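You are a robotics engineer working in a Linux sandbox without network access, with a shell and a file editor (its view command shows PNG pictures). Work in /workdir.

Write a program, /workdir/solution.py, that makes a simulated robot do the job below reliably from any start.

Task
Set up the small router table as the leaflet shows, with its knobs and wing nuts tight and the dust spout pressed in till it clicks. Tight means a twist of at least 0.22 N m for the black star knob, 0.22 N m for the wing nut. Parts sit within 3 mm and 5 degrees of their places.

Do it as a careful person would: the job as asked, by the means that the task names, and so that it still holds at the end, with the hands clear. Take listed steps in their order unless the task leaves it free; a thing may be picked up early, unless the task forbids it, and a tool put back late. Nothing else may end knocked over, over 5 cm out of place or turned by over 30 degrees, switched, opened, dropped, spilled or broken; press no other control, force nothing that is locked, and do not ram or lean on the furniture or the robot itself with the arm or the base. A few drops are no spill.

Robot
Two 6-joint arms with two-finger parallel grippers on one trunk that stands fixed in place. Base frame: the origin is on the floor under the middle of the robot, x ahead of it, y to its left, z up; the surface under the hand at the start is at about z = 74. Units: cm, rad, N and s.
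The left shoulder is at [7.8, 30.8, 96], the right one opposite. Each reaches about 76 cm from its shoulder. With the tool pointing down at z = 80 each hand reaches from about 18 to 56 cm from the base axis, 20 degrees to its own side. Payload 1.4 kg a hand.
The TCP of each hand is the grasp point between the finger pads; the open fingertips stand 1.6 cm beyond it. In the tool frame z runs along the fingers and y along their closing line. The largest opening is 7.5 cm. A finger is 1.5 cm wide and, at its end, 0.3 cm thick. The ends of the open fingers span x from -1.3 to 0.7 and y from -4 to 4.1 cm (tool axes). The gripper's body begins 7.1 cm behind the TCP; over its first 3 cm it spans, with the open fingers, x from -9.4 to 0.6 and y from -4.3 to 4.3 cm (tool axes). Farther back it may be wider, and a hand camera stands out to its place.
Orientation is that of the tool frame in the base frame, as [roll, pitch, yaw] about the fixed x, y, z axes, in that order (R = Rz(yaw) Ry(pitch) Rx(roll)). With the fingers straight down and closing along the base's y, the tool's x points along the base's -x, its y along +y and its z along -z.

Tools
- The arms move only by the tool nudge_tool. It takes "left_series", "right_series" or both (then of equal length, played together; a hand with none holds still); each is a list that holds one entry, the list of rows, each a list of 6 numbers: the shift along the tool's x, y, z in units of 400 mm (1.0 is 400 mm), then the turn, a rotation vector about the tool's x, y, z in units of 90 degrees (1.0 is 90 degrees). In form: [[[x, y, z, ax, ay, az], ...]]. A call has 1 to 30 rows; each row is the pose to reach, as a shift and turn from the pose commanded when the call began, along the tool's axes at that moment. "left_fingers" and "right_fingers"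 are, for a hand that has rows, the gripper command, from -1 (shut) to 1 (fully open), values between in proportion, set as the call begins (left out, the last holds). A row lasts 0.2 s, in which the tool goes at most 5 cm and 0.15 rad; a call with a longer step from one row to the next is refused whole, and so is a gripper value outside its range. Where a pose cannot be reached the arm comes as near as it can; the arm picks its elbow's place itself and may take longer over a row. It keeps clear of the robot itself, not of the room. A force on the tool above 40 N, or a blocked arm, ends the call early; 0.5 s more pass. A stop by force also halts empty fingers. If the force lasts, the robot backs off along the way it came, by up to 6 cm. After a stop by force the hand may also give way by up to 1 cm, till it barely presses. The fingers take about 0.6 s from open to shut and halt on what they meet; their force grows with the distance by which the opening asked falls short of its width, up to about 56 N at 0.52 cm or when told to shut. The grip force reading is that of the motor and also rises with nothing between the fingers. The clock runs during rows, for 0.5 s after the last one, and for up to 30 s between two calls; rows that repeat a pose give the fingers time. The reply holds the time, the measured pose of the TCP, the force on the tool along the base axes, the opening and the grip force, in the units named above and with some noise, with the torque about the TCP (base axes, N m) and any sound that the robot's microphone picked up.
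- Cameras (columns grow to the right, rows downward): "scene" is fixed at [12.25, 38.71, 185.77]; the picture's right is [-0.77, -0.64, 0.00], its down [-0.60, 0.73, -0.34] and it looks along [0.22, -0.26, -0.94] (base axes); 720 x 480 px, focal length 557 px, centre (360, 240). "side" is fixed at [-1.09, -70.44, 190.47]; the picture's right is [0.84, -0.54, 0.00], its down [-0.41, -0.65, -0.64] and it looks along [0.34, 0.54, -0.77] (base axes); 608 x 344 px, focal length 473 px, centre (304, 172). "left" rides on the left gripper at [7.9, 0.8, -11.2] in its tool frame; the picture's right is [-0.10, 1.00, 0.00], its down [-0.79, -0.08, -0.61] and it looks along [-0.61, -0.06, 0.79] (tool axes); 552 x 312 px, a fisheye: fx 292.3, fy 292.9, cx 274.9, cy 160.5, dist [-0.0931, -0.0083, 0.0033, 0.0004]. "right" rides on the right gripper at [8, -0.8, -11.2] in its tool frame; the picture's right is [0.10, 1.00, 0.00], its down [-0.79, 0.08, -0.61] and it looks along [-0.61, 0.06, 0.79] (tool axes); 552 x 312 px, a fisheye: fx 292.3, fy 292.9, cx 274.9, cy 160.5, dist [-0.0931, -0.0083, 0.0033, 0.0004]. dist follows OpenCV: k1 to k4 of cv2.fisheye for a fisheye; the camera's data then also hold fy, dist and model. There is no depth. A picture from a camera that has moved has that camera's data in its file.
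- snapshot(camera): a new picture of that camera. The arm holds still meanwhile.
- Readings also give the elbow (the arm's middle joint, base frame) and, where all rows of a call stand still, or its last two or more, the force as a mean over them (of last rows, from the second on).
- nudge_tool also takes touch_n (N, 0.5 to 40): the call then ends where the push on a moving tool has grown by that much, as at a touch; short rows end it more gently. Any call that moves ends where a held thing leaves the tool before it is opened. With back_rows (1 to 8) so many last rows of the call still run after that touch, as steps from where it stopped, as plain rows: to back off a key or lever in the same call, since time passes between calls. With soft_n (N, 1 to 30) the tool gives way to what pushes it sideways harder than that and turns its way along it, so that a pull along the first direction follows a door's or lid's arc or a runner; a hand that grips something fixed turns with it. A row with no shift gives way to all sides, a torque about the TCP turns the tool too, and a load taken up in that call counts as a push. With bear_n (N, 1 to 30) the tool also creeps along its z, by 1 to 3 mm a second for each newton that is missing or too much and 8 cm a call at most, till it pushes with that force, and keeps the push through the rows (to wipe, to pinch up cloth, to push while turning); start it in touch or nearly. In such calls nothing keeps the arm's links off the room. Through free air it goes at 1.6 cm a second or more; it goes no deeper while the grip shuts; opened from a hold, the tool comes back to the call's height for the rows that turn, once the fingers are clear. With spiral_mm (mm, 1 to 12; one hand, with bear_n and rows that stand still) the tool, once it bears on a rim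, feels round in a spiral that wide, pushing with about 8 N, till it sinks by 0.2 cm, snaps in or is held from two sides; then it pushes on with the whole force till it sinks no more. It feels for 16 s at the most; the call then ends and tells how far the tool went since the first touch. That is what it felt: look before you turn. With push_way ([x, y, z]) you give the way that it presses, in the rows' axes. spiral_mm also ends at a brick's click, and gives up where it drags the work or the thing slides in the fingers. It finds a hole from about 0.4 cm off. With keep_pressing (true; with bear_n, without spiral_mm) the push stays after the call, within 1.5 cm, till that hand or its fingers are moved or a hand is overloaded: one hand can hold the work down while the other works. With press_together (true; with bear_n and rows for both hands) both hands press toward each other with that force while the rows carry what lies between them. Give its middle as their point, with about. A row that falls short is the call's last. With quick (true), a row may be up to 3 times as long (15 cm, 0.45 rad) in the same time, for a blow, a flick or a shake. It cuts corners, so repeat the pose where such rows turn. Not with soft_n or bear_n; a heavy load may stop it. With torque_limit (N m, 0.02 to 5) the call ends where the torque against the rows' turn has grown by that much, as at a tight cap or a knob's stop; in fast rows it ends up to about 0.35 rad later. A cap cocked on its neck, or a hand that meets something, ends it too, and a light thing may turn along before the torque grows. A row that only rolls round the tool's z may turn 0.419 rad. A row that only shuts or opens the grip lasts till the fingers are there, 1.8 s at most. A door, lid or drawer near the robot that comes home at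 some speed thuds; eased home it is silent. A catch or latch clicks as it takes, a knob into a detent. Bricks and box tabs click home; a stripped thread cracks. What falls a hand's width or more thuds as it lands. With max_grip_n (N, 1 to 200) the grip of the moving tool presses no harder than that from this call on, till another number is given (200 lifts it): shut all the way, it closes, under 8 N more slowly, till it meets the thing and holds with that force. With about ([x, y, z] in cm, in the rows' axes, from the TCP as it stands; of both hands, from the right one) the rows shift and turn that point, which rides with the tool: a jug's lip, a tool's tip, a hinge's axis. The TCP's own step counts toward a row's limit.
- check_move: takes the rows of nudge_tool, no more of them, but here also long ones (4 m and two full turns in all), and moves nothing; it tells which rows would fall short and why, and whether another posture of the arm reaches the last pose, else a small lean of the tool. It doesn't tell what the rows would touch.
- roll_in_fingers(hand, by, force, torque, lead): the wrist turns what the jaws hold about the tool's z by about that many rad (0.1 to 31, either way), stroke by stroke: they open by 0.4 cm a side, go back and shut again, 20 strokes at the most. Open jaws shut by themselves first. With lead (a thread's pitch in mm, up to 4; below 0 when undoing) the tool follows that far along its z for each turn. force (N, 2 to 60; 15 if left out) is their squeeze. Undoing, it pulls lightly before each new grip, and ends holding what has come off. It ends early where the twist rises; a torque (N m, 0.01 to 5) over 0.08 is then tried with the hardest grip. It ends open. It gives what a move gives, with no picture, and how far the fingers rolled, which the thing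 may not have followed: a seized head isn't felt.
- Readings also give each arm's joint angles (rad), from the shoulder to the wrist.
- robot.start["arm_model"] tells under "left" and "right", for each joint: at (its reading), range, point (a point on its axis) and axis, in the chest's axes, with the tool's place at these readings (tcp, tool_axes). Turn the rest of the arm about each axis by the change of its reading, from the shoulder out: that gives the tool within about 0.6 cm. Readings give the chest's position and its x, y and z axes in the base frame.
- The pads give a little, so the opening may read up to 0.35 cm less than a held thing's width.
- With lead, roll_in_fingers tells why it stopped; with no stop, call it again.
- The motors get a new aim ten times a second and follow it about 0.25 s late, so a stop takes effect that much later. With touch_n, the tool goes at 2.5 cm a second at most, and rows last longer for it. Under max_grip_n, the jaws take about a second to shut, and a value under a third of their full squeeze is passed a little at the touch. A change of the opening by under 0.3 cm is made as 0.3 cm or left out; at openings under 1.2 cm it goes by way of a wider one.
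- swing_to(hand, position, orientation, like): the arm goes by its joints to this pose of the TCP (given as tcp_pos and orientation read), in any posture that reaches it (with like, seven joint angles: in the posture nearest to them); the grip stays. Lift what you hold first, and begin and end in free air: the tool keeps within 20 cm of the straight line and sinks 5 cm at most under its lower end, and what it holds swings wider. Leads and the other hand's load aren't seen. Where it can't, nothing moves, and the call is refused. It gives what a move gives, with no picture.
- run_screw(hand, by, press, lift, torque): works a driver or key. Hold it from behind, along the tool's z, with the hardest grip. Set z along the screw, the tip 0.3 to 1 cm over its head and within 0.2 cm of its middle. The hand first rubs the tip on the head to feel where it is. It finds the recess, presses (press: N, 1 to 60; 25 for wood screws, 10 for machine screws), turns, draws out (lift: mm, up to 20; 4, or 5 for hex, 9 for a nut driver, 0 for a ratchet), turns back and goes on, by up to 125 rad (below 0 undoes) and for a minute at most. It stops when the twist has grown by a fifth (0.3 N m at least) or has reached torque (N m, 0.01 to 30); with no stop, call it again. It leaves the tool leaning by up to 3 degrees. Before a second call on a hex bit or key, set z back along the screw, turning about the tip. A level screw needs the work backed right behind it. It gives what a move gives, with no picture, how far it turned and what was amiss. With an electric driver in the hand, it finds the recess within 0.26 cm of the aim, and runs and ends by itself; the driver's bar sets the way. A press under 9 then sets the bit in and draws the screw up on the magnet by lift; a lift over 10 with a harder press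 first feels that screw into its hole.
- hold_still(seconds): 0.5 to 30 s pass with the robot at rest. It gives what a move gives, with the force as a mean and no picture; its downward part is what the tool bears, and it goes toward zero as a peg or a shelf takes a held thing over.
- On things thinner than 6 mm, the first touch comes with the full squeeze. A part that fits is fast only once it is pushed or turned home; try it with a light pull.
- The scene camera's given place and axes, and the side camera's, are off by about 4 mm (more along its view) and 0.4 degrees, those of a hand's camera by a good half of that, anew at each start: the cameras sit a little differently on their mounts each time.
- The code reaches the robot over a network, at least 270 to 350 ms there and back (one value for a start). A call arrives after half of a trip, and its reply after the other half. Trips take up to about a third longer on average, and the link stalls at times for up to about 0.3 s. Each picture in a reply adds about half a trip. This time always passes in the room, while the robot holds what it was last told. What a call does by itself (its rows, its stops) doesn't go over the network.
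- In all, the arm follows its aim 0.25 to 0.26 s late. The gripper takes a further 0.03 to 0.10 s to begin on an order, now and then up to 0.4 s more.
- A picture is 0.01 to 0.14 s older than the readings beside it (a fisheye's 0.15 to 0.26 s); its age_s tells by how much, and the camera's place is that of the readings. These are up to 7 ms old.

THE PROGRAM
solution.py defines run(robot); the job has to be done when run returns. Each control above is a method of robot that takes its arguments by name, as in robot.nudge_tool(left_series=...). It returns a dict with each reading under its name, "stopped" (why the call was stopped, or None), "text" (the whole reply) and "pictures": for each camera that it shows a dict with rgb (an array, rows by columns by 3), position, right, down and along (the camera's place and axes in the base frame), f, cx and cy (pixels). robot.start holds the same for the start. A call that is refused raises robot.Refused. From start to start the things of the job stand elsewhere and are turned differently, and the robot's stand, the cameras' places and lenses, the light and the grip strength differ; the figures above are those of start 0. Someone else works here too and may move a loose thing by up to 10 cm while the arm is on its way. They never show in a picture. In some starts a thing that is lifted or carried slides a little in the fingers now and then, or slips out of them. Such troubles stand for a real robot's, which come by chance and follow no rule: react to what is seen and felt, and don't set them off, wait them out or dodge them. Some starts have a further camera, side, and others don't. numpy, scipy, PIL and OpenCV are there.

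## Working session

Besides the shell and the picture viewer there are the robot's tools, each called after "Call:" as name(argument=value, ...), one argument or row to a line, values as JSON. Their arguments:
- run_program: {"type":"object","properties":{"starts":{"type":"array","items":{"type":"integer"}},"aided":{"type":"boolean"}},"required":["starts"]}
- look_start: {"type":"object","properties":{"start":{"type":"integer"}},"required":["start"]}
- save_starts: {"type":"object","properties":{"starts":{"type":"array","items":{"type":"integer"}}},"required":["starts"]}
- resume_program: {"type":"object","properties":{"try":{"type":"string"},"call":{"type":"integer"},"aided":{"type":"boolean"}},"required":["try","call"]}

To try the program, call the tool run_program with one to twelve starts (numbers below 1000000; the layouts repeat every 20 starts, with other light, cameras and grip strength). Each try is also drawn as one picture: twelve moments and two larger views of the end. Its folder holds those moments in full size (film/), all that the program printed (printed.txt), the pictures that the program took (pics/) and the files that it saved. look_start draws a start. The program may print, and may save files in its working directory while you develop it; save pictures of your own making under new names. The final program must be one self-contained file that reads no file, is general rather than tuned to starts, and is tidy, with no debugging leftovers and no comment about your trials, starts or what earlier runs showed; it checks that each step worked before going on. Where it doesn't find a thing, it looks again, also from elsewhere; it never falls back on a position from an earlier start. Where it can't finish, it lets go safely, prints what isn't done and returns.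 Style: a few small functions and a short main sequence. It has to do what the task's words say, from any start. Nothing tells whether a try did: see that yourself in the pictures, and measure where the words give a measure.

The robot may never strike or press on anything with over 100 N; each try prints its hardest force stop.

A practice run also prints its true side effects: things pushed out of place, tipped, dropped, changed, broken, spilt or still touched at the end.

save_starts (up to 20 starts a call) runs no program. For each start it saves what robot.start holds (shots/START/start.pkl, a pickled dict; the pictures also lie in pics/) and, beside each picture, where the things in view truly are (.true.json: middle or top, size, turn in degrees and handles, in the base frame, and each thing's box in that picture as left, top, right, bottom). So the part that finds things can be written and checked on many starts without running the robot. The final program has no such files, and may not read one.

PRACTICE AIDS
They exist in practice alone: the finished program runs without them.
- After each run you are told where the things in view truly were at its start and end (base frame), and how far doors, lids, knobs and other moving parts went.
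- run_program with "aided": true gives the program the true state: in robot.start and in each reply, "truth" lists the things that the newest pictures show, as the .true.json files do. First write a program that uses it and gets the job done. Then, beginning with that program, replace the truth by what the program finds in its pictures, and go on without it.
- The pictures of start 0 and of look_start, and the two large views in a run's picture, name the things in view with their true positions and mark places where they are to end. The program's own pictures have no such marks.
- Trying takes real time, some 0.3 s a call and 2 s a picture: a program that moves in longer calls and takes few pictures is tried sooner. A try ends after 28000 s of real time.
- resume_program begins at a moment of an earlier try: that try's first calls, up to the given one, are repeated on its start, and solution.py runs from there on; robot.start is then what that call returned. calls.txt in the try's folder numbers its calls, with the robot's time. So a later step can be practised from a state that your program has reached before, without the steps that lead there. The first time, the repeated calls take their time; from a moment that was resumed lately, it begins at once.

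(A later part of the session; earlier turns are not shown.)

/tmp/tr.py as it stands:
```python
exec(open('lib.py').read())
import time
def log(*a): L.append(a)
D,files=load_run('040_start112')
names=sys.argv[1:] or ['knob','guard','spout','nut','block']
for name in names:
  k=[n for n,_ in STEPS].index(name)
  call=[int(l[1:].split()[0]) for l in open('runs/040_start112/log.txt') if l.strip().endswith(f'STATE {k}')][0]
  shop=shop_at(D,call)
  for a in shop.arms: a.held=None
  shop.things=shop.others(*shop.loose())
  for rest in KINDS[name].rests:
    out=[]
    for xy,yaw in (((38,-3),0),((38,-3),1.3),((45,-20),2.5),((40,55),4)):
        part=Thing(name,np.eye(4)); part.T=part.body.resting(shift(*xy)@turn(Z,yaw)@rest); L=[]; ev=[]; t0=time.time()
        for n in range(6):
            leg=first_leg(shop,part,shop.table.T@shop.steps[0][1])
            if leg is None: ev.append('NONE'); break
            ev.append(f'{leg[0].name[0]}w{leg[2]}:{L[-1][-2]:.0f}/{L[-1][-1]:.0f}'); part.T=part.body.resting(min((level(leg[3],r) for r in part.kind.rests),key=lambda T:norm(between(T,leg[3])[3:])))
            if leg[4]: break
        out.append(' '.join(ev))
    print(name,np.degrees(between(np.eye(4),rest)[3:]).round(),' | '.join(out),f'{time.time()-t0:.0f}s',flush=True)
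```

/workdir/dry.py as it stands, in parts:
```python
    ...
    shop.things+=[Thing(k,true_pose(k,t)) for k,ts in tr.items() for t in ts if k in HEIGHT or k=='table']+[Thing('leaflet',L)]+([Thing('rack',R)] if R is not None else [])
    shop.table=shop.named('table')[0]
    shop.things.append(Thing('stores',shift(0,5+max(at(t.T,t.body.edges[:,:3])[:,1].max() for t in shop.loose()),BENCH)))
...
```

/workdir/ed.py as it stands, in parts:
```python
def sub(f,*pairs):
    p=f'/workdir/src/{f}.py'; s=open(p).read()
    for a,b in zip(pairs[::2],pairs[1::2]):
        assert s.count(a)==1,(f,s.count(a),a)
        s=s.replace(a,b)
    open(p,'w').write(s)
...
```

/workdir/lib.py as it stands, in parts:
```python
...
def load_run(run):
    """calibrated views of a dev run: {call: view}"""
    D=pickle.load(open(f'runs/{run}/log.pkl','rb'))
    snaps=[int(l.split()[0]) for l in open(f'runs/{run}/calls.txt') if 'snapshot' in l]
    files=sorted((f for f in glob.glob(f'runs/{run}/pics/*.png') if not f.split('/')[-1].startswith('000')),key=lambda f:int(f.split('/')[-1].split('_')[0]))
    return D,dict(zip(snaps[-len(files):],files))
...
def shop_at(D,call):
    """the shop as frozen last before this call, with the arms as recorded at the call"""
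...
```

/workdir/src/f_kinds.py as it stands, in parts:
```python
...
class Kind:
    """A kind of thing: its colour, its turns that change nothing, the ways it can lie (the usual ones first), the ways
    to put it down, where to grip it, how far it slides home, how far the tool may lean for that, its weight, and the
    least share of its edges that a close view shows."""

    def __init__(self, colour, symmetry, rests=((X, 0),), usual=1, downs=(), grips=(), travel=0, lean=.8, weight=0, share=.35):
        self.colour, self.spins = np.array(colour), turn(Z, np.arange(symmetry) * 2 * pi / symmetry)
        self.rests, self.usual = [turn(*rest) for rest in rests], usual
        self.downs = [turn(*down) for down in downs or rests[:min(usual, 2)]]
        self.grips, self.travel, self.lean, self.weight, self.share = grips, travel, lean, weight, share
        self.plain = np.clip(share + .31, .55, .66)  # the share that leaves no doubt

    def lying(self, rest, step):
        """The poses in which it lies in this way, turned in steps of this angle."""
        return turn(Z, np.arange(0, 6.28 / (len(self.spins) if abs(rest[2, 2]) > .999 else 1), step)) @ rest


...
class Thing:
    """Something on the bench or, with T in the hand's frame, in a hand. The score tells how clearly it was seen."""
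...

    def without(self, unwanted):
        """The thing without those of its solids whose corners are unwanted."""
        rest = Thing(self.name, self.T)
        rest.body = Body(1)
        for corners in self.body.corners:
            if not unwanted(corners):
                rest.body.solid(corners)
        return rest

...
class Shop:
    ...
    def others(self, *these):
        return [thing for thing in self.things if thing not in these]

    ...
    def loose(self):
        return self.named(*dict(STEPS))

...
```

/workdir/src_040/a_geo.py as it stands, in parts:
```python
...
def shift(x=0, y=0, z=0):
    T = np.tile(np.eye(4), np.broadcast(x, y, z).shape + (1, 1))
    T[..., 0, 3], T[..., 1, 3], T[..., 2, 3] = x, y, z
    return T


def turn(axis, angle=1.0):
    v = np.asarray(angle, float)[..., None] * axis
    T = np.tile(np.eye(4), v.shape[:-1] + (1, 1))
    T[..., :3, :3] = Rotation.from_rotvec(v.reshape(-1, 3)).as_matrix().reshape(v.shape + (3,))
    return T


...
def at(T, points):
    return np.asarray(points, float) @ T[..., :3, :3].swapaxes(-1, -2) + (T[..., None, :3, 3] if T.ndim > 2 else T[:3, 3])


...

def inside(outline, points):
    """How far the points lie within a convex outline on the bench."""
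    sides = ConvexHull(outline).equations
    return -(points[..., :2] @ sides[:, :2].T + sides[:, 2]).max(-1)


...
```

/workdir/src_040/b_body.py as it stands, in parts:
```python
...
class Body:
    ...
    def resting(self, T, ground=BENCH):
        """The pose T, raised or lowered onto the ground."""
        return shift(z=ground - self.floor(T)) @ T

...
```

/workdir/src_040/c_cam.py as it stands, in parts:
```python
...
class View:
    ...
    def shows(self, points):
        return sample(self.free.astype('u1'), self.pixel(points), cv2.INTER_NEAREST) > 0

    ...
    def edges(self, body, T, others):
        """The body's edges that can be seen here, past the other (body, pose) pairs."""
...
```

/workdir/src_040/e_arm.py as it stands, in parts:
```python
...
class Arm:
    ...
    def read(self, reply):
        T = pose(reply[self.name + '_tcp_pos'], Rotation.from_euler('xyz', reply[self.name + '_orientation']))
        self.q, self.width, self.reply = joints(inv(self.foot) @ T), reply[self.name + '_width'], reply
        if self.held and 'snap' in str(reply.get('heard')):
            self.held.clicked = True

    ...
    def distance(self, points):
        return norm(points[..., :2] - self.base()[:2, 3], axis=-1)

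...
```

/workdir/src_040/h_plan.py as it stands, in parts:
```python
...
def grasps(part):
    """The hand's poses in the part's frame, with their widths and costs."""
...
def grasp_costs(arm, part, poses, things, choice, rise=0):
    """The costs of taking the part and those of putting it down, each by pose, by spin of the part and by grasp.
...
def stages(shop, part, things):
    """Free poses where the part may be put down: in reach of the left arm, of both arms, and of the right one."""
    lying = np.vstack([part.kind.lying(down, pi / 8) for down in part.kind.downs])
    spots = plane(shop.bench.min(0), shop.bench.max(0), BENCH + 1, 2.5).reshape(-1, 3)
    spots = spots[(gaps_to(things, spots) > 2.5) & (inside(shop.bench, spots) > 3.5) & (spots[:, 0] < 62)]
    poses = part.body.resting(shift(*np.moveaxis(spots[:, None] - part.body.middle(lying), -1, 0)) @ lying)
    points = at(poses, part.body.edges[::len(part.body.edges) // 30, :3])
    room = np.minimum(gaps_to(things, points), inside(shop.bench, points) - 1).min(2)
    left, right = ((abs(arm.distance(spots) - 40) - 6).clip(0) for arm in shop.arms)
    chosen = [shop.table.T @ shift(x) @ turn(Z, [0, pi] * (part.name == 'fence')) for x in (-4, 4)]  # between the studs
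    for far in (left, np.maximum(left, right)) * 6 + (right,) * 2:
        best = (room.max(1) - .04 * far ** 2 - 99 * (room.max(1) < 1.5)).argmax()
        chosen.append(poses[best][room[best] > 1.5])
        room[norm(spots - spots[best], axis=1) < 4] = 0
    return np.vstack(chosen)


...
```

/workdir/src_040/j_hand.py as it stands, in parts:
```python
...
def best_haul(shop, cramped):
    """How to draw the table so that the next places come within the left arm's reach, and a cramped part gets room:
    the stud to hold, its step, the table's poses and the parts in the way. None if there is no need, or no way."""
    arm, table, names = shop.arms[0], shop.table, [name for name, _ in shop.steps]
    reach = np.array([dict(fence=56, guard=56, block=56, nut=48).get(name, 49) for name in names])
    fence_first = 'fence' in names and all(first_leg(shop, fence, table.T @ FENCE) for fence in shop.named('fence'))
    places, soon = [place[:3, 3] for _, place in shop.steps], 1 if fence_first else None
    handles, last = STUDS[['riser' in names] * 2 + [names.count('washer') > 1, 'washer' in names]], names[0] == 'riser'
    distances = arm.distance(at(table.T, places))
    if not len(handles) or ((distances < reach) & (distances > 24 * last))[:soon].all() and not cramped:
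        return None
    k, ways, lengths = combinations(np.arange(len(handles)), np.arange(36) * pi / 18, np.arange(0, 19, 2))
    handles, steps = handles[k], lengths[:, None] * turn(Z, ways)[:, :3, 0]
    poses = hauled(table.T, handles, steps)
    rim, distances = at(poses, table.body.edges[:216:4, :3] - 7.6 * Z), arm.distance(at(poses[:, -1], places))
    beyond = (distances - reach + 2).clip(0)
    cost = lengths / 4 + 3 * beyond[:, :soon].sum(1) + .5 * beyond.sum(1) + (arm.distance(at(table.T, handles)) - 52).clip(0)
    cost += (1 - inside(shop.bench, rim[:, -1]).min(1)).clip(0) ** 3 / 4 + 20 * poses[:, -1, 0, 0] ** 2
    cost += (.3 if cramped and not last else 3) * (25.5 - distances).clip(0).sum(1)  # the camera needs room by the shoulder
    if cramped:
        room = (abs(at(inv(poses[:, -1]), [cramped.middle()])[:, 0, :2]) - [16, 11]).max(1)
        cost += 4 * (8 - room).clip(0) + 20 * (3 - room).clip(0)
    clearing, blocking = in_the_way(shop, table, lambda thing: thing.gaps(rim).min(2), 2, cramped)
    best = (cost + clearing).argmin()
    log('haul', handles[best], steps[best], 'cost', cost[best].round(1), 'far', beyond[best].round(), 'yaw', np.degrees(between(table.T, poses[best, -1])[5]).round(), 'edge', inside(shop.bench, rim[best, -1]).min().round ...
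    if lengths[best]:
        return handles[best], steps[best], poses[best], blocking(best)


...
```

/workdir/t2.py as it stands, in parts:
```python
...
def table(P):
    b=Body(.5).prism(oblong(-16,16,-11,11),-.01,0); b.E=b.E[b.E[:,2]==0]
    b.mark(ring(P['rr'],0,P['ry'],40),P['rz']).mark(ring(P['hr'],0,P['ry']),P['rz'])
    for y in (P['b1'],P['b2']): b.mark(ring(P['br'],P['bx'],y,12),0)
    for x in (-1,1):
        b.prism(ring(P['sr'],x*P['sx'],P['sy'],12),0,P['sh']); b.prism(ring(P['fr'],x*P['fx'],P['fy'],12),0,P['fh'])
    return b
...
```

```bash
cd /workdir && cat > /tmp/e.py <<'EOF'
from ed import *
sub('a_geo', "def inside(outline, points):", """def overlap(outline, other):
    return cv2.intersectConvexConvex(outline.astype('f4'), other.astype('f4'))[1][:, 0]


def inside(outline, points):""")
sub('j_hand', """    rim, distances = at(poses, table.body.edges[:216:4, :3] - 7.6 * Z), arm.distance(at(poses[:, -1], places))
""", """    rim = at(poses, np.vstack([table.body.edges[:216:4, :3] - drop * Z for drop in (0, 7.6)]))
    distances = arm.distance(at(poses[:, -1], places))
""")
EOF
PYTHONPATH=. python3 /tmp/e.py; sed -i "s/^    shop.table=shop.named('table')\[0\]/    shop.table=shop.named('table')[0]; shop.area=overlap(shop.bench,oblong(0,100,*shop.table.T[1,3]+[-70,58]))/" dry.py; cat dev_head.py; cat src/e_arm.py; (time python3 /tmp/tr.py knob guard) 2>&1
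```

```text
import pickle,traceback,base64,zlib,time
np.set_printoptions(precision=2,suppress=True,linewidth=200)
class Halt(BaseException): pass
class DEV: limit=4200; real=3900; troubles=8; t0=time.time(); out=open('log.txt','w'); calls=0; pics=0; t=0; truth={}; rec=[]; shots=[]; states={}; view=None
def log(*a):
    print(f'[{DEV.calls} {DEV.t:.0f}]',*a,file=DEV.out,flush=True)
    DEV.troubles-={'TROUBLE':1,'sweep':.04}.get(a[0],0)
    if a[0] in('TROUBLE','sweep') and DEV.troubles<=0: raise Halt('troubles')
def record(a):
    r=a.reply; DEV.rec.append(dict(call=DEV.calls,h=a.name,q=a.q,aim=a.aim,f=r[a.name+'_wrist_force'],m=r[a.name+'_moment'],w=a.width,t=r['time_s']))
    extra={k:v for k,v in r.items() if k not in('text','truth','pictures','time_s','stops so far') and not k.startswith(('left_','right_','chest')) and 'allow a turn' not in k and v}
    if extra: log('EXTRA',extra)
HEIGHT=dict(fence=4.8,riser=1.2,featherboard=1.2,washer=.8,knob=2.6,block=3.6,spout=5.2,guard=3.6,nut=2.2)
def things(tr):
    T={}
    for t in (tr['things'] if isinstance(tr,dict) else tr): T.setdefault(t['name'].split()[-1],[]).append(t)
    return T
def true_pose(kind,t):
    if kind=='table': return shift(*t['centre'][:2],TOP)@turn(Z,np.radians(t['yaw']))
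    if kind=='leaflet': return shift(*t['centre'][:2],BENCH)@turn(Z,np.radians(t['yaw']))
    return shift(*t['centre'])@turn(Z,np.radians(t['yaw']))@turn(X if kind in('guard','nut') else Y,np.radians(t['tilt']))@shift(z=-HEIGHT[kind]/2)
def off(name,T):
    if name not in DEV.truth or name not in HEIGHT: return None
    c=at(T,[0,0,HEIGHT[name]/2]); t=min(DEV.truth[name],key=lambda t:norm(c-t['centre']))
    return f"{(c-t['centre'])*10} tilt {np.degrees(np.arccos(T[2,2].clip(-1,1))):.1f}/{t['tilt']} yaw {np.degrees(np.arctan2(T[1,0],T[0,0])):.1f}/{t['yaw']}"
def shot(tag,view,thing,T):
    DEV.shots.append(dict(tag=tag,call=DEV.calls,name=thing.name,T=T,cam=view.T,free=np.packbits(view.free),truth=DEV.truth,body=thing.body.__dict__ if thing.name=='table' else None))
class Proxy:
    Refused=Exception
    def __init__(s,r): s.r=r; s.start=r.start; s.Refused=r.Refused; DEV.truth=things(r.start.get('truth',[]))
    def __getattr__(s,k):
        def f(**kw):
            if DEV.t>DEV.limit or time.time()-DEV.t0>DEV.real: raise Halt('time')
            DEV.calls+=1; r=getattr(s.r,k)(**kw); DEV.t=r.get('time_s',DEV.t)
            if k=='snapshot': DEV.truth=things(r.get('truth',[]))
            return r
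        return f
def freeze(shop,extra=None):
    ar=[{k:v for k,v in a.__dict__.items() if k not in('robot','reply','held','field')}|dict(fld={k:v for k,v in a.field.__dict__.items() if k!='rgb'}) for a in shop.arms]
    th=lambda t:None if t is None else {k:(v.__dict__ if k=='body' else v) for k,v in t.__dict__.items() if k!='kind' and (k!='body' or t.name=='table')}
    DEV.states[DEV.calls]=pickle.dumps(dict(arms=ar,held=[th(a.held) for a in shop.arms],things=[th(t) for t in shop.things],rest={k:v for k,v in shop.__dict__.items() if k not in('robot','arms','things','table')},extra=extra)); log('STATE',extra if isinstance(extra,(int,str)) else extra and extra[0])
def thaw(robot,blob):
    S=pickle.loads(blob); shop=Shop.__new__(Shop); shop.robot=robot; shop.__dict__.update(S['rest'])
    def th(d):
        if d is None: return None
        t=Thing(d['name'],d['T']); t.__dict__.update({k:v for k,v in d.items() if k!='body'})
        if 'body' in d: t.body=Body(1); t.body.__dict__.update(d['body'])
        return t
    shop.things=[th(d) for d in S['things']]; shop.table=[t for t in shop.things if t.name=='table'][0]; shop.arms=[]
    for d,h in zip(S['arms'],S['held']):
        a=Arm.__new__(Arm); a.__dict__.update(d); a.robot=robot; a.held=th(h); a.field=View.__new__(View); a.field.__dict__.update(d['fld']); shop.arms.append(a)
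    return shop,S['extra']
def run(robot):
    t0=time.time()
    try: work(Proxy(robot))
    except Halt as e: log('HALT',e)
    except Exception: log(traceback.format_exc())
    finally: log('END real',round(time.time()-t0),'cpu',round(time.process_time())); pickle.dump(dict(rec=DEV.rec,shots=DEV.shots,states=DEV.states),open('log.pkl','wb'))
def rd(a): return f"F {a.reply[a.name+'_wrist_force']} M {a.reply[a.name+'_moment']} w {a.width} lag {((a.aim-a.q)*1e3).round()}"
def tru(shop,name,place,look=False):
    """true offset of the part from its place, table frame, mm"""
    if not DEV.truth: return ''
    if look: shop.robot.snapshot(camera='left')
    if 'table' not in DEV.truth or name not in DEV.truth: return 'unseen'
    T=true_pose('table',DEV.truth['table'][0]); T=min(T@turn(Z,[0,pi]),key=lambda T:norm(between(T,shop.table.T)[3:]))
    c=at(T@place,[0,0,HEIGHT[name]/2]); t=min(DEV.truth[name],key=lambda t:norm(c-t['centre']))
    return f"TRUE {(t['centre']-c)*10} tilt {t['tilt']} yaw {(t['yaw']-np.degrees(np.arctan2((T@place)[1,0],(T@place)[0,0]))+180)%360-180:.1f}"
def resume(robot):
    shop,extra=thaw(robot,BLOB)
    for a in shop.arms: a.reply=robot.start
    return shop,extra


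class Trouble(Exception):
    """Something that keeps a step from being done as planned."""


class Arm:
    """An arm and what is known of its errors: six joint offsets, the foot's shift and tilt, the camera's mount."""
    STIFFNESS = np.array([80, 80, 80, 10, 10, 10]) * 100  # N cm per rad

    def __init__(self, robot, name):
        self.robot, self.name, start = robot, name, robot.start
        self.foot = shift(*np.add(start['chest position'], [*start['arm_model'][name]['point'][0][:2], 0]))
        self.error = np.r_[.005, .01, .005, np.zeros(7), -.012, np.zeros(7)]
        self.known = within(.012, .01, .015, .05, .035, .04, 1.5, .8, .35, .004, .007, .001, *[.25] * 3, *[.004] * 3)
        self.friction, self.held, self.spurned = FRICTION.copy(), None, []
        self.read(start)
        self.mount = inv(self.foot @ links(self.q)[3]) @ View(start['pictures'][name]).T
        self.aim, self.field = self.q, self.view(start, np.eye(4), 7.5)

    def read(self, reply):
        T = pose(reply[self.name + '_tcp_pos'], Rotation.from_euler('xyz', reply[self.name + '_orientation']))
        self.q, self.width, self.reply = joints(inv(self.foot) @ T), reply[self.name + '_width'], reply
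        if self.held and 'snap' in str(reply.get('heard')):
            self.held.clicked = True

    def angles(self):
        return self.q - PLAY * np.tanh((self.aim - self.q) / .004)

    def base(self):
        return moved(self.foot, self.error[6:12])

    def hand(self):
        """Where the hand truly is."""
        return self.base() @ links(self.angles() + self.error[:6])[3]

    def camera(self, error=None):
        error = self.error if error is None else error
        return moved(self.foot, error[6:12]) @ links(self.angles() + error[:6])[3] @ moved(self.mount, error[12:])

    def doubt(self, T):
        """How far off, as a covariance, the camera may see a thing at T."""
        steps = [between(T, self.camera() @ inv(self.camera(self.error + change)) @ T) for change in np.linalg.cholesky(inv(self.known)).T]
        return np.transpose(steps) @ steps

    def solve(self, T):
        return joints(inv(self.base()) @ T) - self.error[:6]

    def distance(self, points):
        return norm(points[..., :2] - self.base()[:2, 3], axis=-1)

    def bearing(self, point):
        return np.arctan2(*(point - self.foot[:3, 3])[1::-1])

    def dislike(self, q):
        """A cost for postures like those in which something went wrong."""
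        return sum(2 * np.exp(-3 * ((q - other) ** 2).sum(-1)) for other in self.spurned)

    def view(self, reply, hand, width):
        """The picture from the hand's camera, with its true pose and with the gripper masked out."""
        view = View(reply['pictures'][self.name])
        view.T, view.free[-70:, 150:-130] = hand @ moved(self.mount, self.error[12:]), False
        view.blank(gripper(width), hand, 3)
        return view

    def look(self):
        return self.view(self.robot.snapshot(camera=self.name), self.hand(), self.width)

    def learn(self, view, seen, trust, T, doubt):
        """Updates the errors from a thing that the view puts at seen, and that is at T within doubt."""
        weight = np.linalg.cholesky(inv(inv(trust) + inv(within(*np.hypot(doubt, [.08] * 3 + [.003] * 3))))).T
        prior, sight = np.linalg.cholesky(self.known).T, inv(view.T) @ seen
        fit = least_squares(lambda error: np.r_[prior @ (error - self.error), weight @ between(T, self.camera(error) @ sight)],
                            self.error, x_scale=np.diag(self.known) ** -.5)
        log('learn', self.name, round(fit.cost, 1), between(T, seen) * [10, 10, 10, 1e3, 1e3, 1e3])  #dev
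        if fit.cost < 12:
            self.error, self.known = fit.x, fit.jac.T @ fit.jac
        view.T = self.camera()
        return view.T @ sight

    def settle(self):
        """Makes the measured pose the commanded one."""
        T, self.aim = self.foot @ links(self.q)[3], self.q
        with suppress(self.robot.Refused):
            self.read(self.robot.swing_to(hand=self.name, position=T[:3, 3].tolist(),
                                          orientation=Rotation.from_matrix(T[:3, :3]).as_euler('xyz').tolist()))

    def send(self, aims, opening):
        """Commands these joint angles, a row each."""
        aims = np.vstack([self.aim, np.clip(aims, LOW, HIGH)])
        hands = links(aims)[3]
        counts = [int(max(norm(d[:3]) / 4.4, norm(d[3:]) / .13, abs(change).max() / .13)) + 1
                  for d, change in zip(map(between, hands, hands[1:]), np.diff(aims, axis=0))]
        aims = np.vstack([np.linspace(a, b, n + 1)[1:] for a, b, n in zip(aims, aims[1:], counts)])
        fingers = {} if opening is None else {self.name + '_fingers': min(opening / 3.75 - 1, 1)}
        for part in np.array_split(aims, (len(aims) + 29) // 30):
            rows = [(between(np.eye(4), T) / np.repeat([40, pi / 2], 3)).tolist() for T in inv(links(self.aim)[3]) @ links(part)[3]]
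            try:
                self.read(self.robot.nudge_tool(**{self.name + '_series': [rows]}, **fingers))
            except self.robot.Refused as refusal:
                raise Trouble(str(refusal))
            self.aim, reply = part[-1], self.reply
            record(self)  #dev
            if reply['stopped'] or any('out of reach' in key for key in reply):
                log('STOP', {k: v for k, v in reply.items() if k != 'text' and isinstance(v, str)}, rd(self))  #dev
                self.settle()
                raise Trouble(f'the {self.name} arm was stopped')

    def jacobian(self, q):
        hands = links(q + np.vstack([np.zeros(6), 1e-5 * np.eye(6)]))[3]
        return np.array([between(hands[0], T) for T in hands[1:]]).T / 1e-5

    def follow(self, path, push=0 * Z, opening=None):
        """Takes the joints along a path, leading them by their friction and by their give under a load.
        Gives the way that each joint went last."""
        last, way, aims = self.angles(), np.zeros(6), []
        force = push + Z * (self.held.kind.weight if self.held else 0)
        for q in path:
            moving = abs(q - last) > .001
            way, last = np.where(moving, np.sign(q - last), way), np.where(moving, q, last)
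            out = links(q)[2][:2, 3] @ [np.cos(q[0]), np.sin(q[0])] - 24
            up, down = self.friction + np.outer([.0005, .0008], np.eye(6)[1]) * out
            aims.append(q + (up - down) / 2 + way * (up + down) / 2 + force @ self.jacobian(q)[:3] / self.STIFFNESS)
        self.send(aims + aims[-1:], opening)
        log('   follow', self.name, len(path), 'miss', between(self.base() @ links(path[-1] + self.error[:6])[3], self.hand()) * [10, 10, 10, 1e3, 1e3, 1e3])  #dev
        return way

    def straight(self, T, speed):
        """The joints' path that takes the hand straight to T, at about so many cm a row."""
        start = self.hand()
        step = between(start, T)
        shares = eased(max(norm(step[:3]), 30 * norm(step[3:]), 25 * abs(self.solve(T) - self.angles()).max()) / speed)
        return self.solve(np.array([moved(start, step * share) for share in shares]))

    def line(self, T, speed=3):
        """Moves the hand through free air, and learns the joints' friction from how far they fall short."""
        path, start = self.straight(T, speed), self.angles()
        way = self.follow(path) * (abs(path[-1] - start) > .005)
        self.friction += .3 * ((path[-1] - self.angles()) * way).clip(-.01, .01) * [way > 0, way < 0]
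        self.friction = self.friction.clip(.5 * FRICTION, 1.5 * FRICTION)

    def arrive(self, T, tolerance):
        """Sees to it that the hand is at T."""
        for _ in range(3):
            if norm(between(T, self.hand())[:3]) < tolerance:
                return
            if self.solve(T)[2] > .45:  # a straighter arm does not follow its aim
                self.line(T, 2)
        raise Trouble(f'the {self.name} hand does not get where it should')

    def press(self, T, push=0 * Z, speed=.5):
        """Moves the hand where it meets something, adding a push."""
        self.follow(self.straight(T, speed), push)

    def relax(self):
        self.follow([self.angles()])

    def holds(self):
        """Tells whether what the fingers grip stands a light pull."""
        start = self.hand()
        for rise in (.8, 1):
            self.press(shift(z=rise) @ start)
            log('pull', self.hand()[2, 3] - start[2, 3], rd(self))  #dev
            if self.hand()[2, 3] - start[2, 3] > rise / 2:
                return False
        self.press(start)
        return True

    def grip(self, opening):
        try:
            self.send([self.aim] * 2, opening)
        except Trouble:  # the arm sprang back as the fingers let go
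            self.send([self.aim] * 2, opening)


def eased(rows):
    t = np.linspace(0, 1, int(1.5 * rows) + 3)[1:]
    return t * t * (3 - 2 * t)
knob [0. 0. 0.] lw3.6:15/15 | lw3.6:15/15 | rw3.6:10/10 lw3.6:15/15 | lw3.6:15/15 1s
knob [180.   0.   0.] rw3.6:51/39 rw3.6:38/52 lw3.6:15/15 | rw3.6:51/39 rw3.6:38/52 lw3.6:15/15 | rw3.6:51/39 lw3.6:15/15 | lw3.6:51/39 lw3.6:3/21 rw3.6:16/41 lw3.6:15/15 2s
knob [57.  0.  0.] rw3.6:26/31 lw3.6:15/15 | rw3.6:11/46 lw3.6:15/15 | rw3.6:11/46 lw3.6:15/15 | lw3.6:37/21 1s
knob [90.  0.  0.] lw3.6:3/21 rw3.6:16/41 lw3.6:15/15 | rw3.6:3/21 rw3.6:16/41 lw3.6:15/15 | rw3.6:3/21 rw3.6:16/41 lw3.6:15/15 | lw3.6:38/52 lw3.6:15/15 1s
guard [21.  0.  0.] lw1.4:29/21 | lw1.4:22/5 | rw1.4:23/10 lw1.4:10/10 | lw1.4:23/10 2s
guard [0. 0. 0.] lw1.4:10/10 | lw1.4:10/10 | rw1.4:10/10 lw1.4:10/10 | lw1.4:10/10 2s
guard [-90.   0.   0.] rw7.0:8/8 rw7.0:33/57 lw1.4:10/10 | lw7.0:13/13 lw7.0:33/57 lw1.4:10/10 | rw7.0:49/41 lw1.4:10/10 | lw7.0:2/2 lw7.0:33/57 lw1.4:10/10 7s
guard [141.   0.   0.] NONE | NONE | NONE | NONE 2s
guard [180.   0.   0.] NONE | NONE | NONE | NONE 2s

real	1m24.376s
user	1m33.364s
sys	0m9.642s
```

```bash
cd /workdir && cat > /tmp/tg3.py <<'EOF'
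exec(open('lib.py').read())
D,files=load_run('040_start112')
shop=shop_at(D,900); shop.things=shop.others(*shop.loose())
for a in shop.arms: a.held=None
for name,rests in (('guard',[.37,0,-pi/2,2.46,pi]),):
  part=Thing(name,np.eye(4)); G,W,P=grasps(part)
  for w in set(W):
   sel=W==w; ch=G[sel],W[sel],P[sel]
   ang=np.degrees(np.arctan2(G[sel][:,1,2],-G[sel][:,2,2])).round() if w>3 else np.degrees(np.arctan2(G[sel][:,0,2],-G[sel][:,2,2])).round(); print(name,w,len(G),sel.sum())
   flip=G[sel][:,0,1]>0 if w>3 else G[sel][:,1,1]>0
   for r in rests:
    poses=np.array([part.body.resting(shift(40,-5)@turn(Z,y)@turn(X,r)) for y in np.arange(16)*pi/8])
    c=np.array([grasp_costs(a,part,poses,shop.things,ch)[1] for a in shop.arms]).min((0,1,2))
    for f in (0,1): print(' ',round(np.degrees(r)),f,[int(x) for x in sorted(set(ang[np.isfinite(c)&(flip==f)]))])
EOF
python3 /tmp/tg3.py; grep -n "guard" src/b_body.py
```

```text
guard 1.4 322 182
  21 0 [-52, -46, -41, -36, -31, -26, -21, -15, -10, -5, 0, 5, 10, 15, 21, 26, 31, 36]
  21 1 [-36, -31, -26, -21, -15, -10, -5, 0, 5, 10, 15, 21, 26, 31, 36, 41, 46, 52]
  0 0 [-57, -52, -46, -41, -36, -31, -26, -21, -15, -10, -5, 0, 5, 10, 15, 21, 26, 31, 36, 41]
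  0 1 [-41, -36, -31, -26, -21, -15, -10, -5, 0, 5, 10, 15, 21, 26, 31, 36, 41, 46, 52, 57]
  -90 0 []
  -90 1 []
  141 0 []
  141 1 []
  180 0 []
  180 1 []
guard 7.0 322 140
  21 0 [-62, -57, -52, -46, -41, -36, -31, -26, -21, -15, -10, -5, 0, 5, 10, 15, 21, 26, 31]
  21 1 [-77, -72, -67, -62, -57, -52, -46, -41, -36, -31, -26, -21, -15, -10, -5, 0, 5, 10, 15, 21]
  0 0 [-41, -36, -31, -26, -21, -15, -10, -5, 0, 5, 10, 15, 21, 26, 31, 36, 41, 46, 52, 57]
  0 1 [-57, -52, -46, -41, -36, -31, -26, -21, -15, -10, -5, 0, 5, 10, 15, 21, 26, 31, 36, 41]
  -90 0 [57, 62, 67, 72, 77, 83, 88, 93, 98, 103, 108, 113, 119, 124, 129, 134, 139]
  -90 1 [41, 46, 52, 57, 62, 67, 72, 77, 83, 88, 93, 98, 103, 108, 113, 119, 124]
  141 0 [-175, -170, -165, -160, -155, -150, -144, -139, -134, -129, -124, -119, -113, -108, -103, -98, -93]
  141 1 [-175, -170, -165, -160, -155, -150, -144, -139, -134, -129, -124, -119, -113, -108, -103, 170, 175, 180]
  180 0 [-180, -175, -170, -165, -160, -155, -150, -144, -139, -134, -129, 144, 150, 155, 160, 165, 170, 175]
  180 1 [-175, -170, -165, -160, -155, -150, -144, 129, 134, 139, 144, 150, 155, 160, 165, 170, 175, 180]
107:def guard_shape():
137:    table=table_shape(), fence=fence_shape(), knob=knob_shape(), nut=nut_shape(), guard=guard_shape(), block=block_shape(),
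```

```bash
cd /workdir && sed -n 100,141p src/b_body.py
```

```text
def nut_shape():
    wing = np.array([[.6, .2], [1.25, .53], [1.8, 1.4], [1.8, 1.9], [1.33, 2.17], [.6, 1]])
    body = Body(.2).prism(ring(.62, n=12), 0, .95)
    return body.prism(wing, -.08, .08, turn(X, pi / 2)).prism(wing, -.08, .08, turn(Z, pi) @ turn(X, pi / 2))


def guard_shape():
    shield = np.vstack([[[3.5, .6], [-3.5, .6]], ring(1.3, -2.2, -.7, 16)[8:13], np.roll(ring(1.3, 2.2, -.7, 16), -1, 0)[11:]])
    body = Body(.3, .02).prism(oblong(-3.5, 3.5, .6, 2), 1.2, 3.6).prism(shield, 1.25, 1.5)
    return body.prism(ring(.24, -2.5, 1.3, 12), 0, 1.2).prism(ring(.24, 2.5, 1.3, 12), 0, 1.2)


def block_shape():
    body = Body(.3, .03).prism(oblong(-1.4, 1.4, -2.4, 2.4), 1.2, 3.6)
    body.prism(ring(.32, 0, -1.4, 12), 0, 1.2).prism(ring(.32, 0, 1.4, 12), 0, 1.2)
    del body.patches[1:]  # the pins are bare metal
    return body


def spout_shape():
    body = Body(.3).prism(ring(1.45), 0, 1.2).prism(ring(2), 1.2, 1.6).prism(ring(1.7), 1.6, 5.2)
    return body.mark(ring(1.5), 5.2).mark(ring(1.25), 0, turn(X, pi))


def leaflet_shape():
    body = Body(1).mark(oblong(-21, 21, 0, 30.6), 0, shift(0, -9.6, 9) @ turn(X, pi / 3))
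    for *ends, foot in ((-22.3, 22.3, 7.5), (-22.3, -21, 0), (21, 22.3, 0)):
        body.solid([(x, y, z) for x in ends for y, z in ((-9.6, foot), (10, foot), (5.7, 35.5), (-9.6, 9))])
    return body


SHAPES = dict(
    leaflet=leaflet_shape(),
    trunk=Body(9).prism(oblong(-20, 18.7, -45, 45), 77, 87.5).prism(ring(8.5, 6, 30, 8), 87, 103).prism(ring(8.5, 6, -30, 8), 87, 103),
    stud=Body(.5).prism(ring(.3), 0, 1.3), stores=Body(9).prism(oblong(10, 90, 0, 30), 0, 14),
    rack=Body(.5).prism(oblong(-8.4, 8.4, -3.4, 3.4), 0, 1.2),
    table=table_shape(), fence=fence_shape(), knob=knob_shape(), nut=nut_shape(), guard=guard_shape(), block=block_shape(),
    riser=board_shape(oblong(-5.5, 5.5, -1.8, 1.8), 0),
    featherboard=board_shape([[-5.5, -2.8], [5.5, -2.8], [5.5, .4], [4.2, 2.8], [-5.2, 2.8], [-4, .4], [-5.5, .4]], -1.2),
    washer=Body(.3, .025).prism(ring(1.2, n=28), 0, .8).mark(ring(.44, n=12), .8),
    spout=spout_shape())
```

```bash
cd /workdir && diff src_040/f_kinds.py src/f_kinds.py
```

```text
31c31,32
<     knob=Kind(BLACK, 6, [(X, 0), (X, pi), (X, 1)], grips=[(0, 0, 1.8, X, 3.6, 0)], travel=.7, lean=.3, share=.2),
---
>     knob=Kind(BLACK, 6, [(X, 0), (X, pi), (X, 1), (X, pi / 2)], 1, [(X, 0), (X, 1.25), (X, pi / 2)], travel=.7, lean=.3, share=.2,
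>               grips=[(0, 0, 1.8, X, 3.6, 0)]),
38,41c39,42
<     guard=Kind((.72, -.55, .05, .3, .75, .7), 1, [(X, .37), (X, 0), (X, -pi / 2), (X, 2.46)], travel=1.2,
<                grips=[(x, 1.3, 2.7, Y, 1.4, abs(x) / 9) for x in (-2.2, 0, 2.2)]),
<     block=Kind((1, .08, -.3, .45, .22, .7), 2, [(Y, 0), (Y, pi / 2), (Y, .8), (Y, pi), (X, pi / 2)], 3, [(Y, 0), (Y, pi / 2), (Y, 1.9)], travel=1.2,
<                grips=[(0, 0, 2.5, X, 2.8, 0), (0, 0, 2.5, Y, 4.8, .1)]))
---
>     guard=Kind((.72, -.55, .05, .3, .75, .7), 1, [(X, .37), (X, 0), (X, -pi / 2), (X, 2.46), (X, pi)], 1, [(X, .37), (X, 0), (X, -pi / 2), (X, pi)],
>                travel=1.2, grips=[(0, 1.3, 2.4, X, 7, 8), *((x, 1.3, 2.7, Y, 1.4, abs(x) / 9) for x in (-2.2, 0, 2.2))]),
>     block=Kind((1, .08, -.3, .45, .22, .7), 2, [(Y, 0), (Y, pi / 2), (Y, .8), (Y, pi), (X, pi / 2)], 3, [(Y, 0), (Y, pi / 2), (Y, 1.9), (X, pi / 2)],
>                travel=1.2, grips=[(0, 0, 2.5, X, 2.8, 0), (0, 0, 2.5, Y, 4.8, .1)]))
102c103,104
<         self.things, self.table, self.bench, self.cameras = [Thing('trunk', np.eye(4))], None, None, {}
---
>         self.things, self.table, self.cameras = [Thing('trunk', np.eye(4))], None, {}
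>         self.bench = self.area = None  # the outlines of the bench, and of the part of it that belongs to this job
```

```bash
cd /workdir && cat > /tmp/e.py <<'EOF'
from ed import *
sub('f_kinds', '''the ways
    to put it down, where to grip it, how far it slides home, how far the tool may lean for that, its weight, and the
    least share of its edges that a close view shows."""''', '''the ways
    to put it down, further ones to right it if it is upset, where to grip it, how far it slides home, how far the tool
    may lean for that, its weight, and the least share of its edges that a close view shows."""''',
"usual=1, downs=(), grips=(),", "usual=1, downs=(), rightings=(), grips=(),",
"""        self.downs = [turn(*down) for down in downs or rests[:min(usual, 2)]]
""", """        self.downs, self.rightings = ([turn(*way) for way in ways] for ways in (downs or rests[:min(usual, 2)], rightings))
""",
"1, [(X, 0), (X, 1.25), (X, pi / 2)], travel=.7, lean=.3, share=.2,\n              grips=[(0, 0, 1.8, X, 3.6, 0)]),",
"rightings=[(X, 1.25), (X, pi / 2)],\n              grips=[(0, 0, 1.8, X, 3.6, 0)], travel=.7, lean=.3, share=.2),",
"1, [(X, .37), (X, 0), (X, -pi / 2), (X, pi)],\n               travel=1.2,", "\n               rightings=[(X, 0), (X, -pi / 2), (X, -1.8), (X, pi)], travel=1.2,\n              ",
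"(Y, 1.9), (X, pi / 2)],\n               travel=1.2,", "(Y, 1.9)],\n               rightings=[(X, pi / 2)], travel=1.2,",
"""    def without(self, unwanted):""", """    def upset(self):
        ups = (self.T @ self.kind.spins)[:, 2, :3]
        return all(norm(ups - rest[2, :3], axis=1).min() > .55 for rest in self.kind.rests[:self.kind.usual])

    def without(self, unwanted):""", "(X, pi)], \n", "(X, pi)],\n")
sub('h_plan', "for down in part.kind.downs])", "for down in part.kind.downs + part.kind.rightings * part.upset()])")
EOF
PYTHONPATH=. python3 /tmp/e.py; sed -n 22,48p src/f_kinds.py; (time python3 /tmp/tr.py knob guard block) 2>&1
```

```text
# A colour is log(red / green), log(blue / green) and log(green), less the bench's, then how far each may stray.
# A grip is its middle (x, y, z), the direction in which the fingers close, its width and how poor it is.
WHITE, BLACK = (.23, .16, .8, .13, .15, .5), (.22, .18, -.6, .12, .15, .65)
KINDS = dict(
    table=Kind(WHITE, 1), leaflet=Kind((.25, .05, .7, .16, .25, .55), 1), rack=Kind((.45, -.1, .05, .18, .22, .4), 2),
    stud=Kind(WHITE, 24, grips=[(0, 0, .6, X, .6, 0)]),
    fence=Kind((.29, -.1, .55, .13, .2, .65), 1, travel=2.7, weight=2.5, share=.48,
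               grips=[(0, -.8, 2.5, X, 6, 0), (0, -4, 4.45, Y, 1.4, .6), *((x, -4, 3.3, Y, 1.4, 1.5) for x in (-5, 5))]),
    washer=Kind((.23, .16, .68, .13, .15, .65), 24, grips=[(0, 0, .4, X, 2.4, 0)], travel=1.5, share=.27),
    knob=Kind(BLACK, 6, [(X, 0), (X, pi), (X, 1), (X, pi / 2)], rightings=[(X, 1.25), (X, pi / 2)],
              grips=[(0, 0, 1.8, X, 3.6, 0)], travel=.7, lean=.3, share=.2),
    spout=Kind(BLACK, 24, [(Y, 0), (Y, 1.65), (Y, pi)], 2, travel=1.2, lean=.2, share=.23,
               grips=[(0, 0, 3.2, Y, 3.4, 0), (0, 0, 2.6, Z, 5.2, 1)]),
    riser=Kind((.46, -.15, .45, .16, .22, .45), 2, grips=[(0, 0, .6, Y, 3.6, 0)], travel=3),
    featherboard=Kind((.42, -.9, .5, .25, .6, .6), 1, grips=[(0, 0, .6, Y, 5.6, 0)], travel=1.8),
    nut=Kind((.23, .13, .1, .13, .2, 1.4), 2, [(X, 0), (X, pi / 2), (X, 1.99)], 3, [(X, .2), (X, pi / 2)], travel=.5, lean=.2, share=.18,
             grips=[(0, 0, 1.6, X, 3.6, 0), (0, 0, .85, Z, 1.7, 1.5)]),
    guard=Kind((.72, -.55, .05, .3, .75, .7), 1, [(X, .37), (X, 0), (X, -pi / 2), (X, 2.46), (X, pi)],
               rightings=[(X, 0), (X, -pi / 2), (X, -1.8), (X, pi)], travel=1.2,
               grips=[(0, 1.3, 2.4, X, 7, 8), *((x, 1.3, 2.7, Y, 1.4, abs(x) / 9) for x in (-2.2, 0, 2.2))]),
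    block=Kind((1, .08, -.3, .45, .22, .7), 2, [(Y, 0), (Y, pi / 2), (Y, .8), (Y, pi), (X, pi / 2)], 3, [(Y, 0), (Y, pi / 2), (Y, 1.9)],
               rightings=[(X, pi / 2)], travel=1.2, grips=[(0, 0, 2.5, X, 2.8, 0), (0, 0, 2.5, Y, 4.8, .1)]))

FENCE = shift(0, 5.25, 0)
STEPS = [('fence', FENCE), ('washer', shift(11, 7.15, 1.2)), ('washer', shift(-11, 7.15, 1.2)),
         ('knob', shift(11, 7.15, 2)), ('knob', shift(-11, 7.15, 2)), ('spout', FENCE @ shift(0, -.1, 2.4)),
         ('riser', shift(0, -7.68, 0)), ('featherboard', shift(0, -6.48, 1.2)),
knob [0. 0. 0.] lw3.6:15/15 | lw3.6:15/15 | rw3.6:10/10 lw3.6:15/15 | lw3.6:15/15 0s
knob [180.   0.   0.] rw3.6:51/39 rw3.6:38/52 lw3.6:15/15 | rw3.6:51/39 rw3.6:38/52 lw3.6:15/15 | rw3.6:51/39 lw3.6:15/15 | lw3.6:51/39 lw3.6:3/21 rw3.6:16/41 lw3.6:15/15 2s
knob [57.  0.  0.] rw3.6:26/31 lw3.6:15/15 | rw3.6:11/46 lw3.6:15/15 | rw3.6:11/46 lw3.6:15/15 | lw3.6:37/21 1s
knob [90.  0.  0.] lw3.6:3/21 rw3.6:16/41 lw3.6:15/15 | rw3.6:3/21 rw3.6:16/41 lw3.6:15/15 | rw3.6:3/21 rw3.6:16/41 lw3.6:15/15 | lw3.6:38/52 lw3.6:15/15 1s
guard [21.  0.  0.] lw1.4:29/21 | lw1.4:22/5 | rw1.4:23/23 lw1.4:23/10 | lw1.4:23/10 1s
guard [0. 0. 0.] lw1.4:10/10 | lw1.4:10/10 | rw1.4:10/23 lw1.4:23/10 | lw1.4:10/10 1s
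guard [-90.   0.   0.] rw7.0:8/8 rw7.0:33/57 lw1.4:10/10 | lw7.0:13/13 lw7.0:33/57 lw1.4:10/10 | rw7.0:49/41 lw1.4:10/10 | lw7.0:2/2 lw7.0:33/57 lw1.4:10/10 6s
guard [141.   0.   0.] NONE | NONE | NONE | NONE 3s
guard [180.   0.   0.] NONE | rw7.0:30/46 lw7.0:8/8 lw7.0:33/57 lw1.4:10/10 | rw7.0:46/31 rw7.0:8/8 rw7.0:33/57 lw1.4:10/10 | NONE 3s
block [0. 0. 0.] lw2.8:15/15 | lw2.8:15/15 | rw2.8:10/10 lw2.8:15/15 | lw2.8:15/15 1s
block [ 0. 90.  0.] lw4.8:8/8 rw4.8:33/57 lw2.8:15/15 | rw4.8:8/8 rw4.8:33/57 lw2.8:15/15 | rw4.8:33/57 lw2.8:15/15 | lw4.8:13/13 rw4.8:33/57 lw2.8:15/15 2s
block [ 0. 46.  0.] rw4.8:5/41 lw2.8:15/15 | rw4.8:5/41 lw2.8:15/15 | rw4.8:20/26 lw2.8:15/15 | lw4.8:15/31 lw2.8:15/15 1s
block [  0. 180.   0.] rw2.8:51/39 lw2.8:15/15 | rw2.8:36/54 rw2.8:38/52 lw2.8:15/15 | rw4.8:30/41 rw4.8:13/13 rw4.8:33/57 lw2.8:15/15 | lw2.8:36/54 lw2.8:15/15 1s
block [90.  0.  0.] rw2.8:38/52 lw2.8:15/15 | lw2.8:8/8 lw2.8:38/52 lw2.8:15/15 | rw2.8:8/8 rw2.8:38/52 lw2.8:15/15 | lw2.8:38/52 lw2.8:15/15 1s

real	1m44.585s
user	1m55.910s
sys	0m12.175s
```

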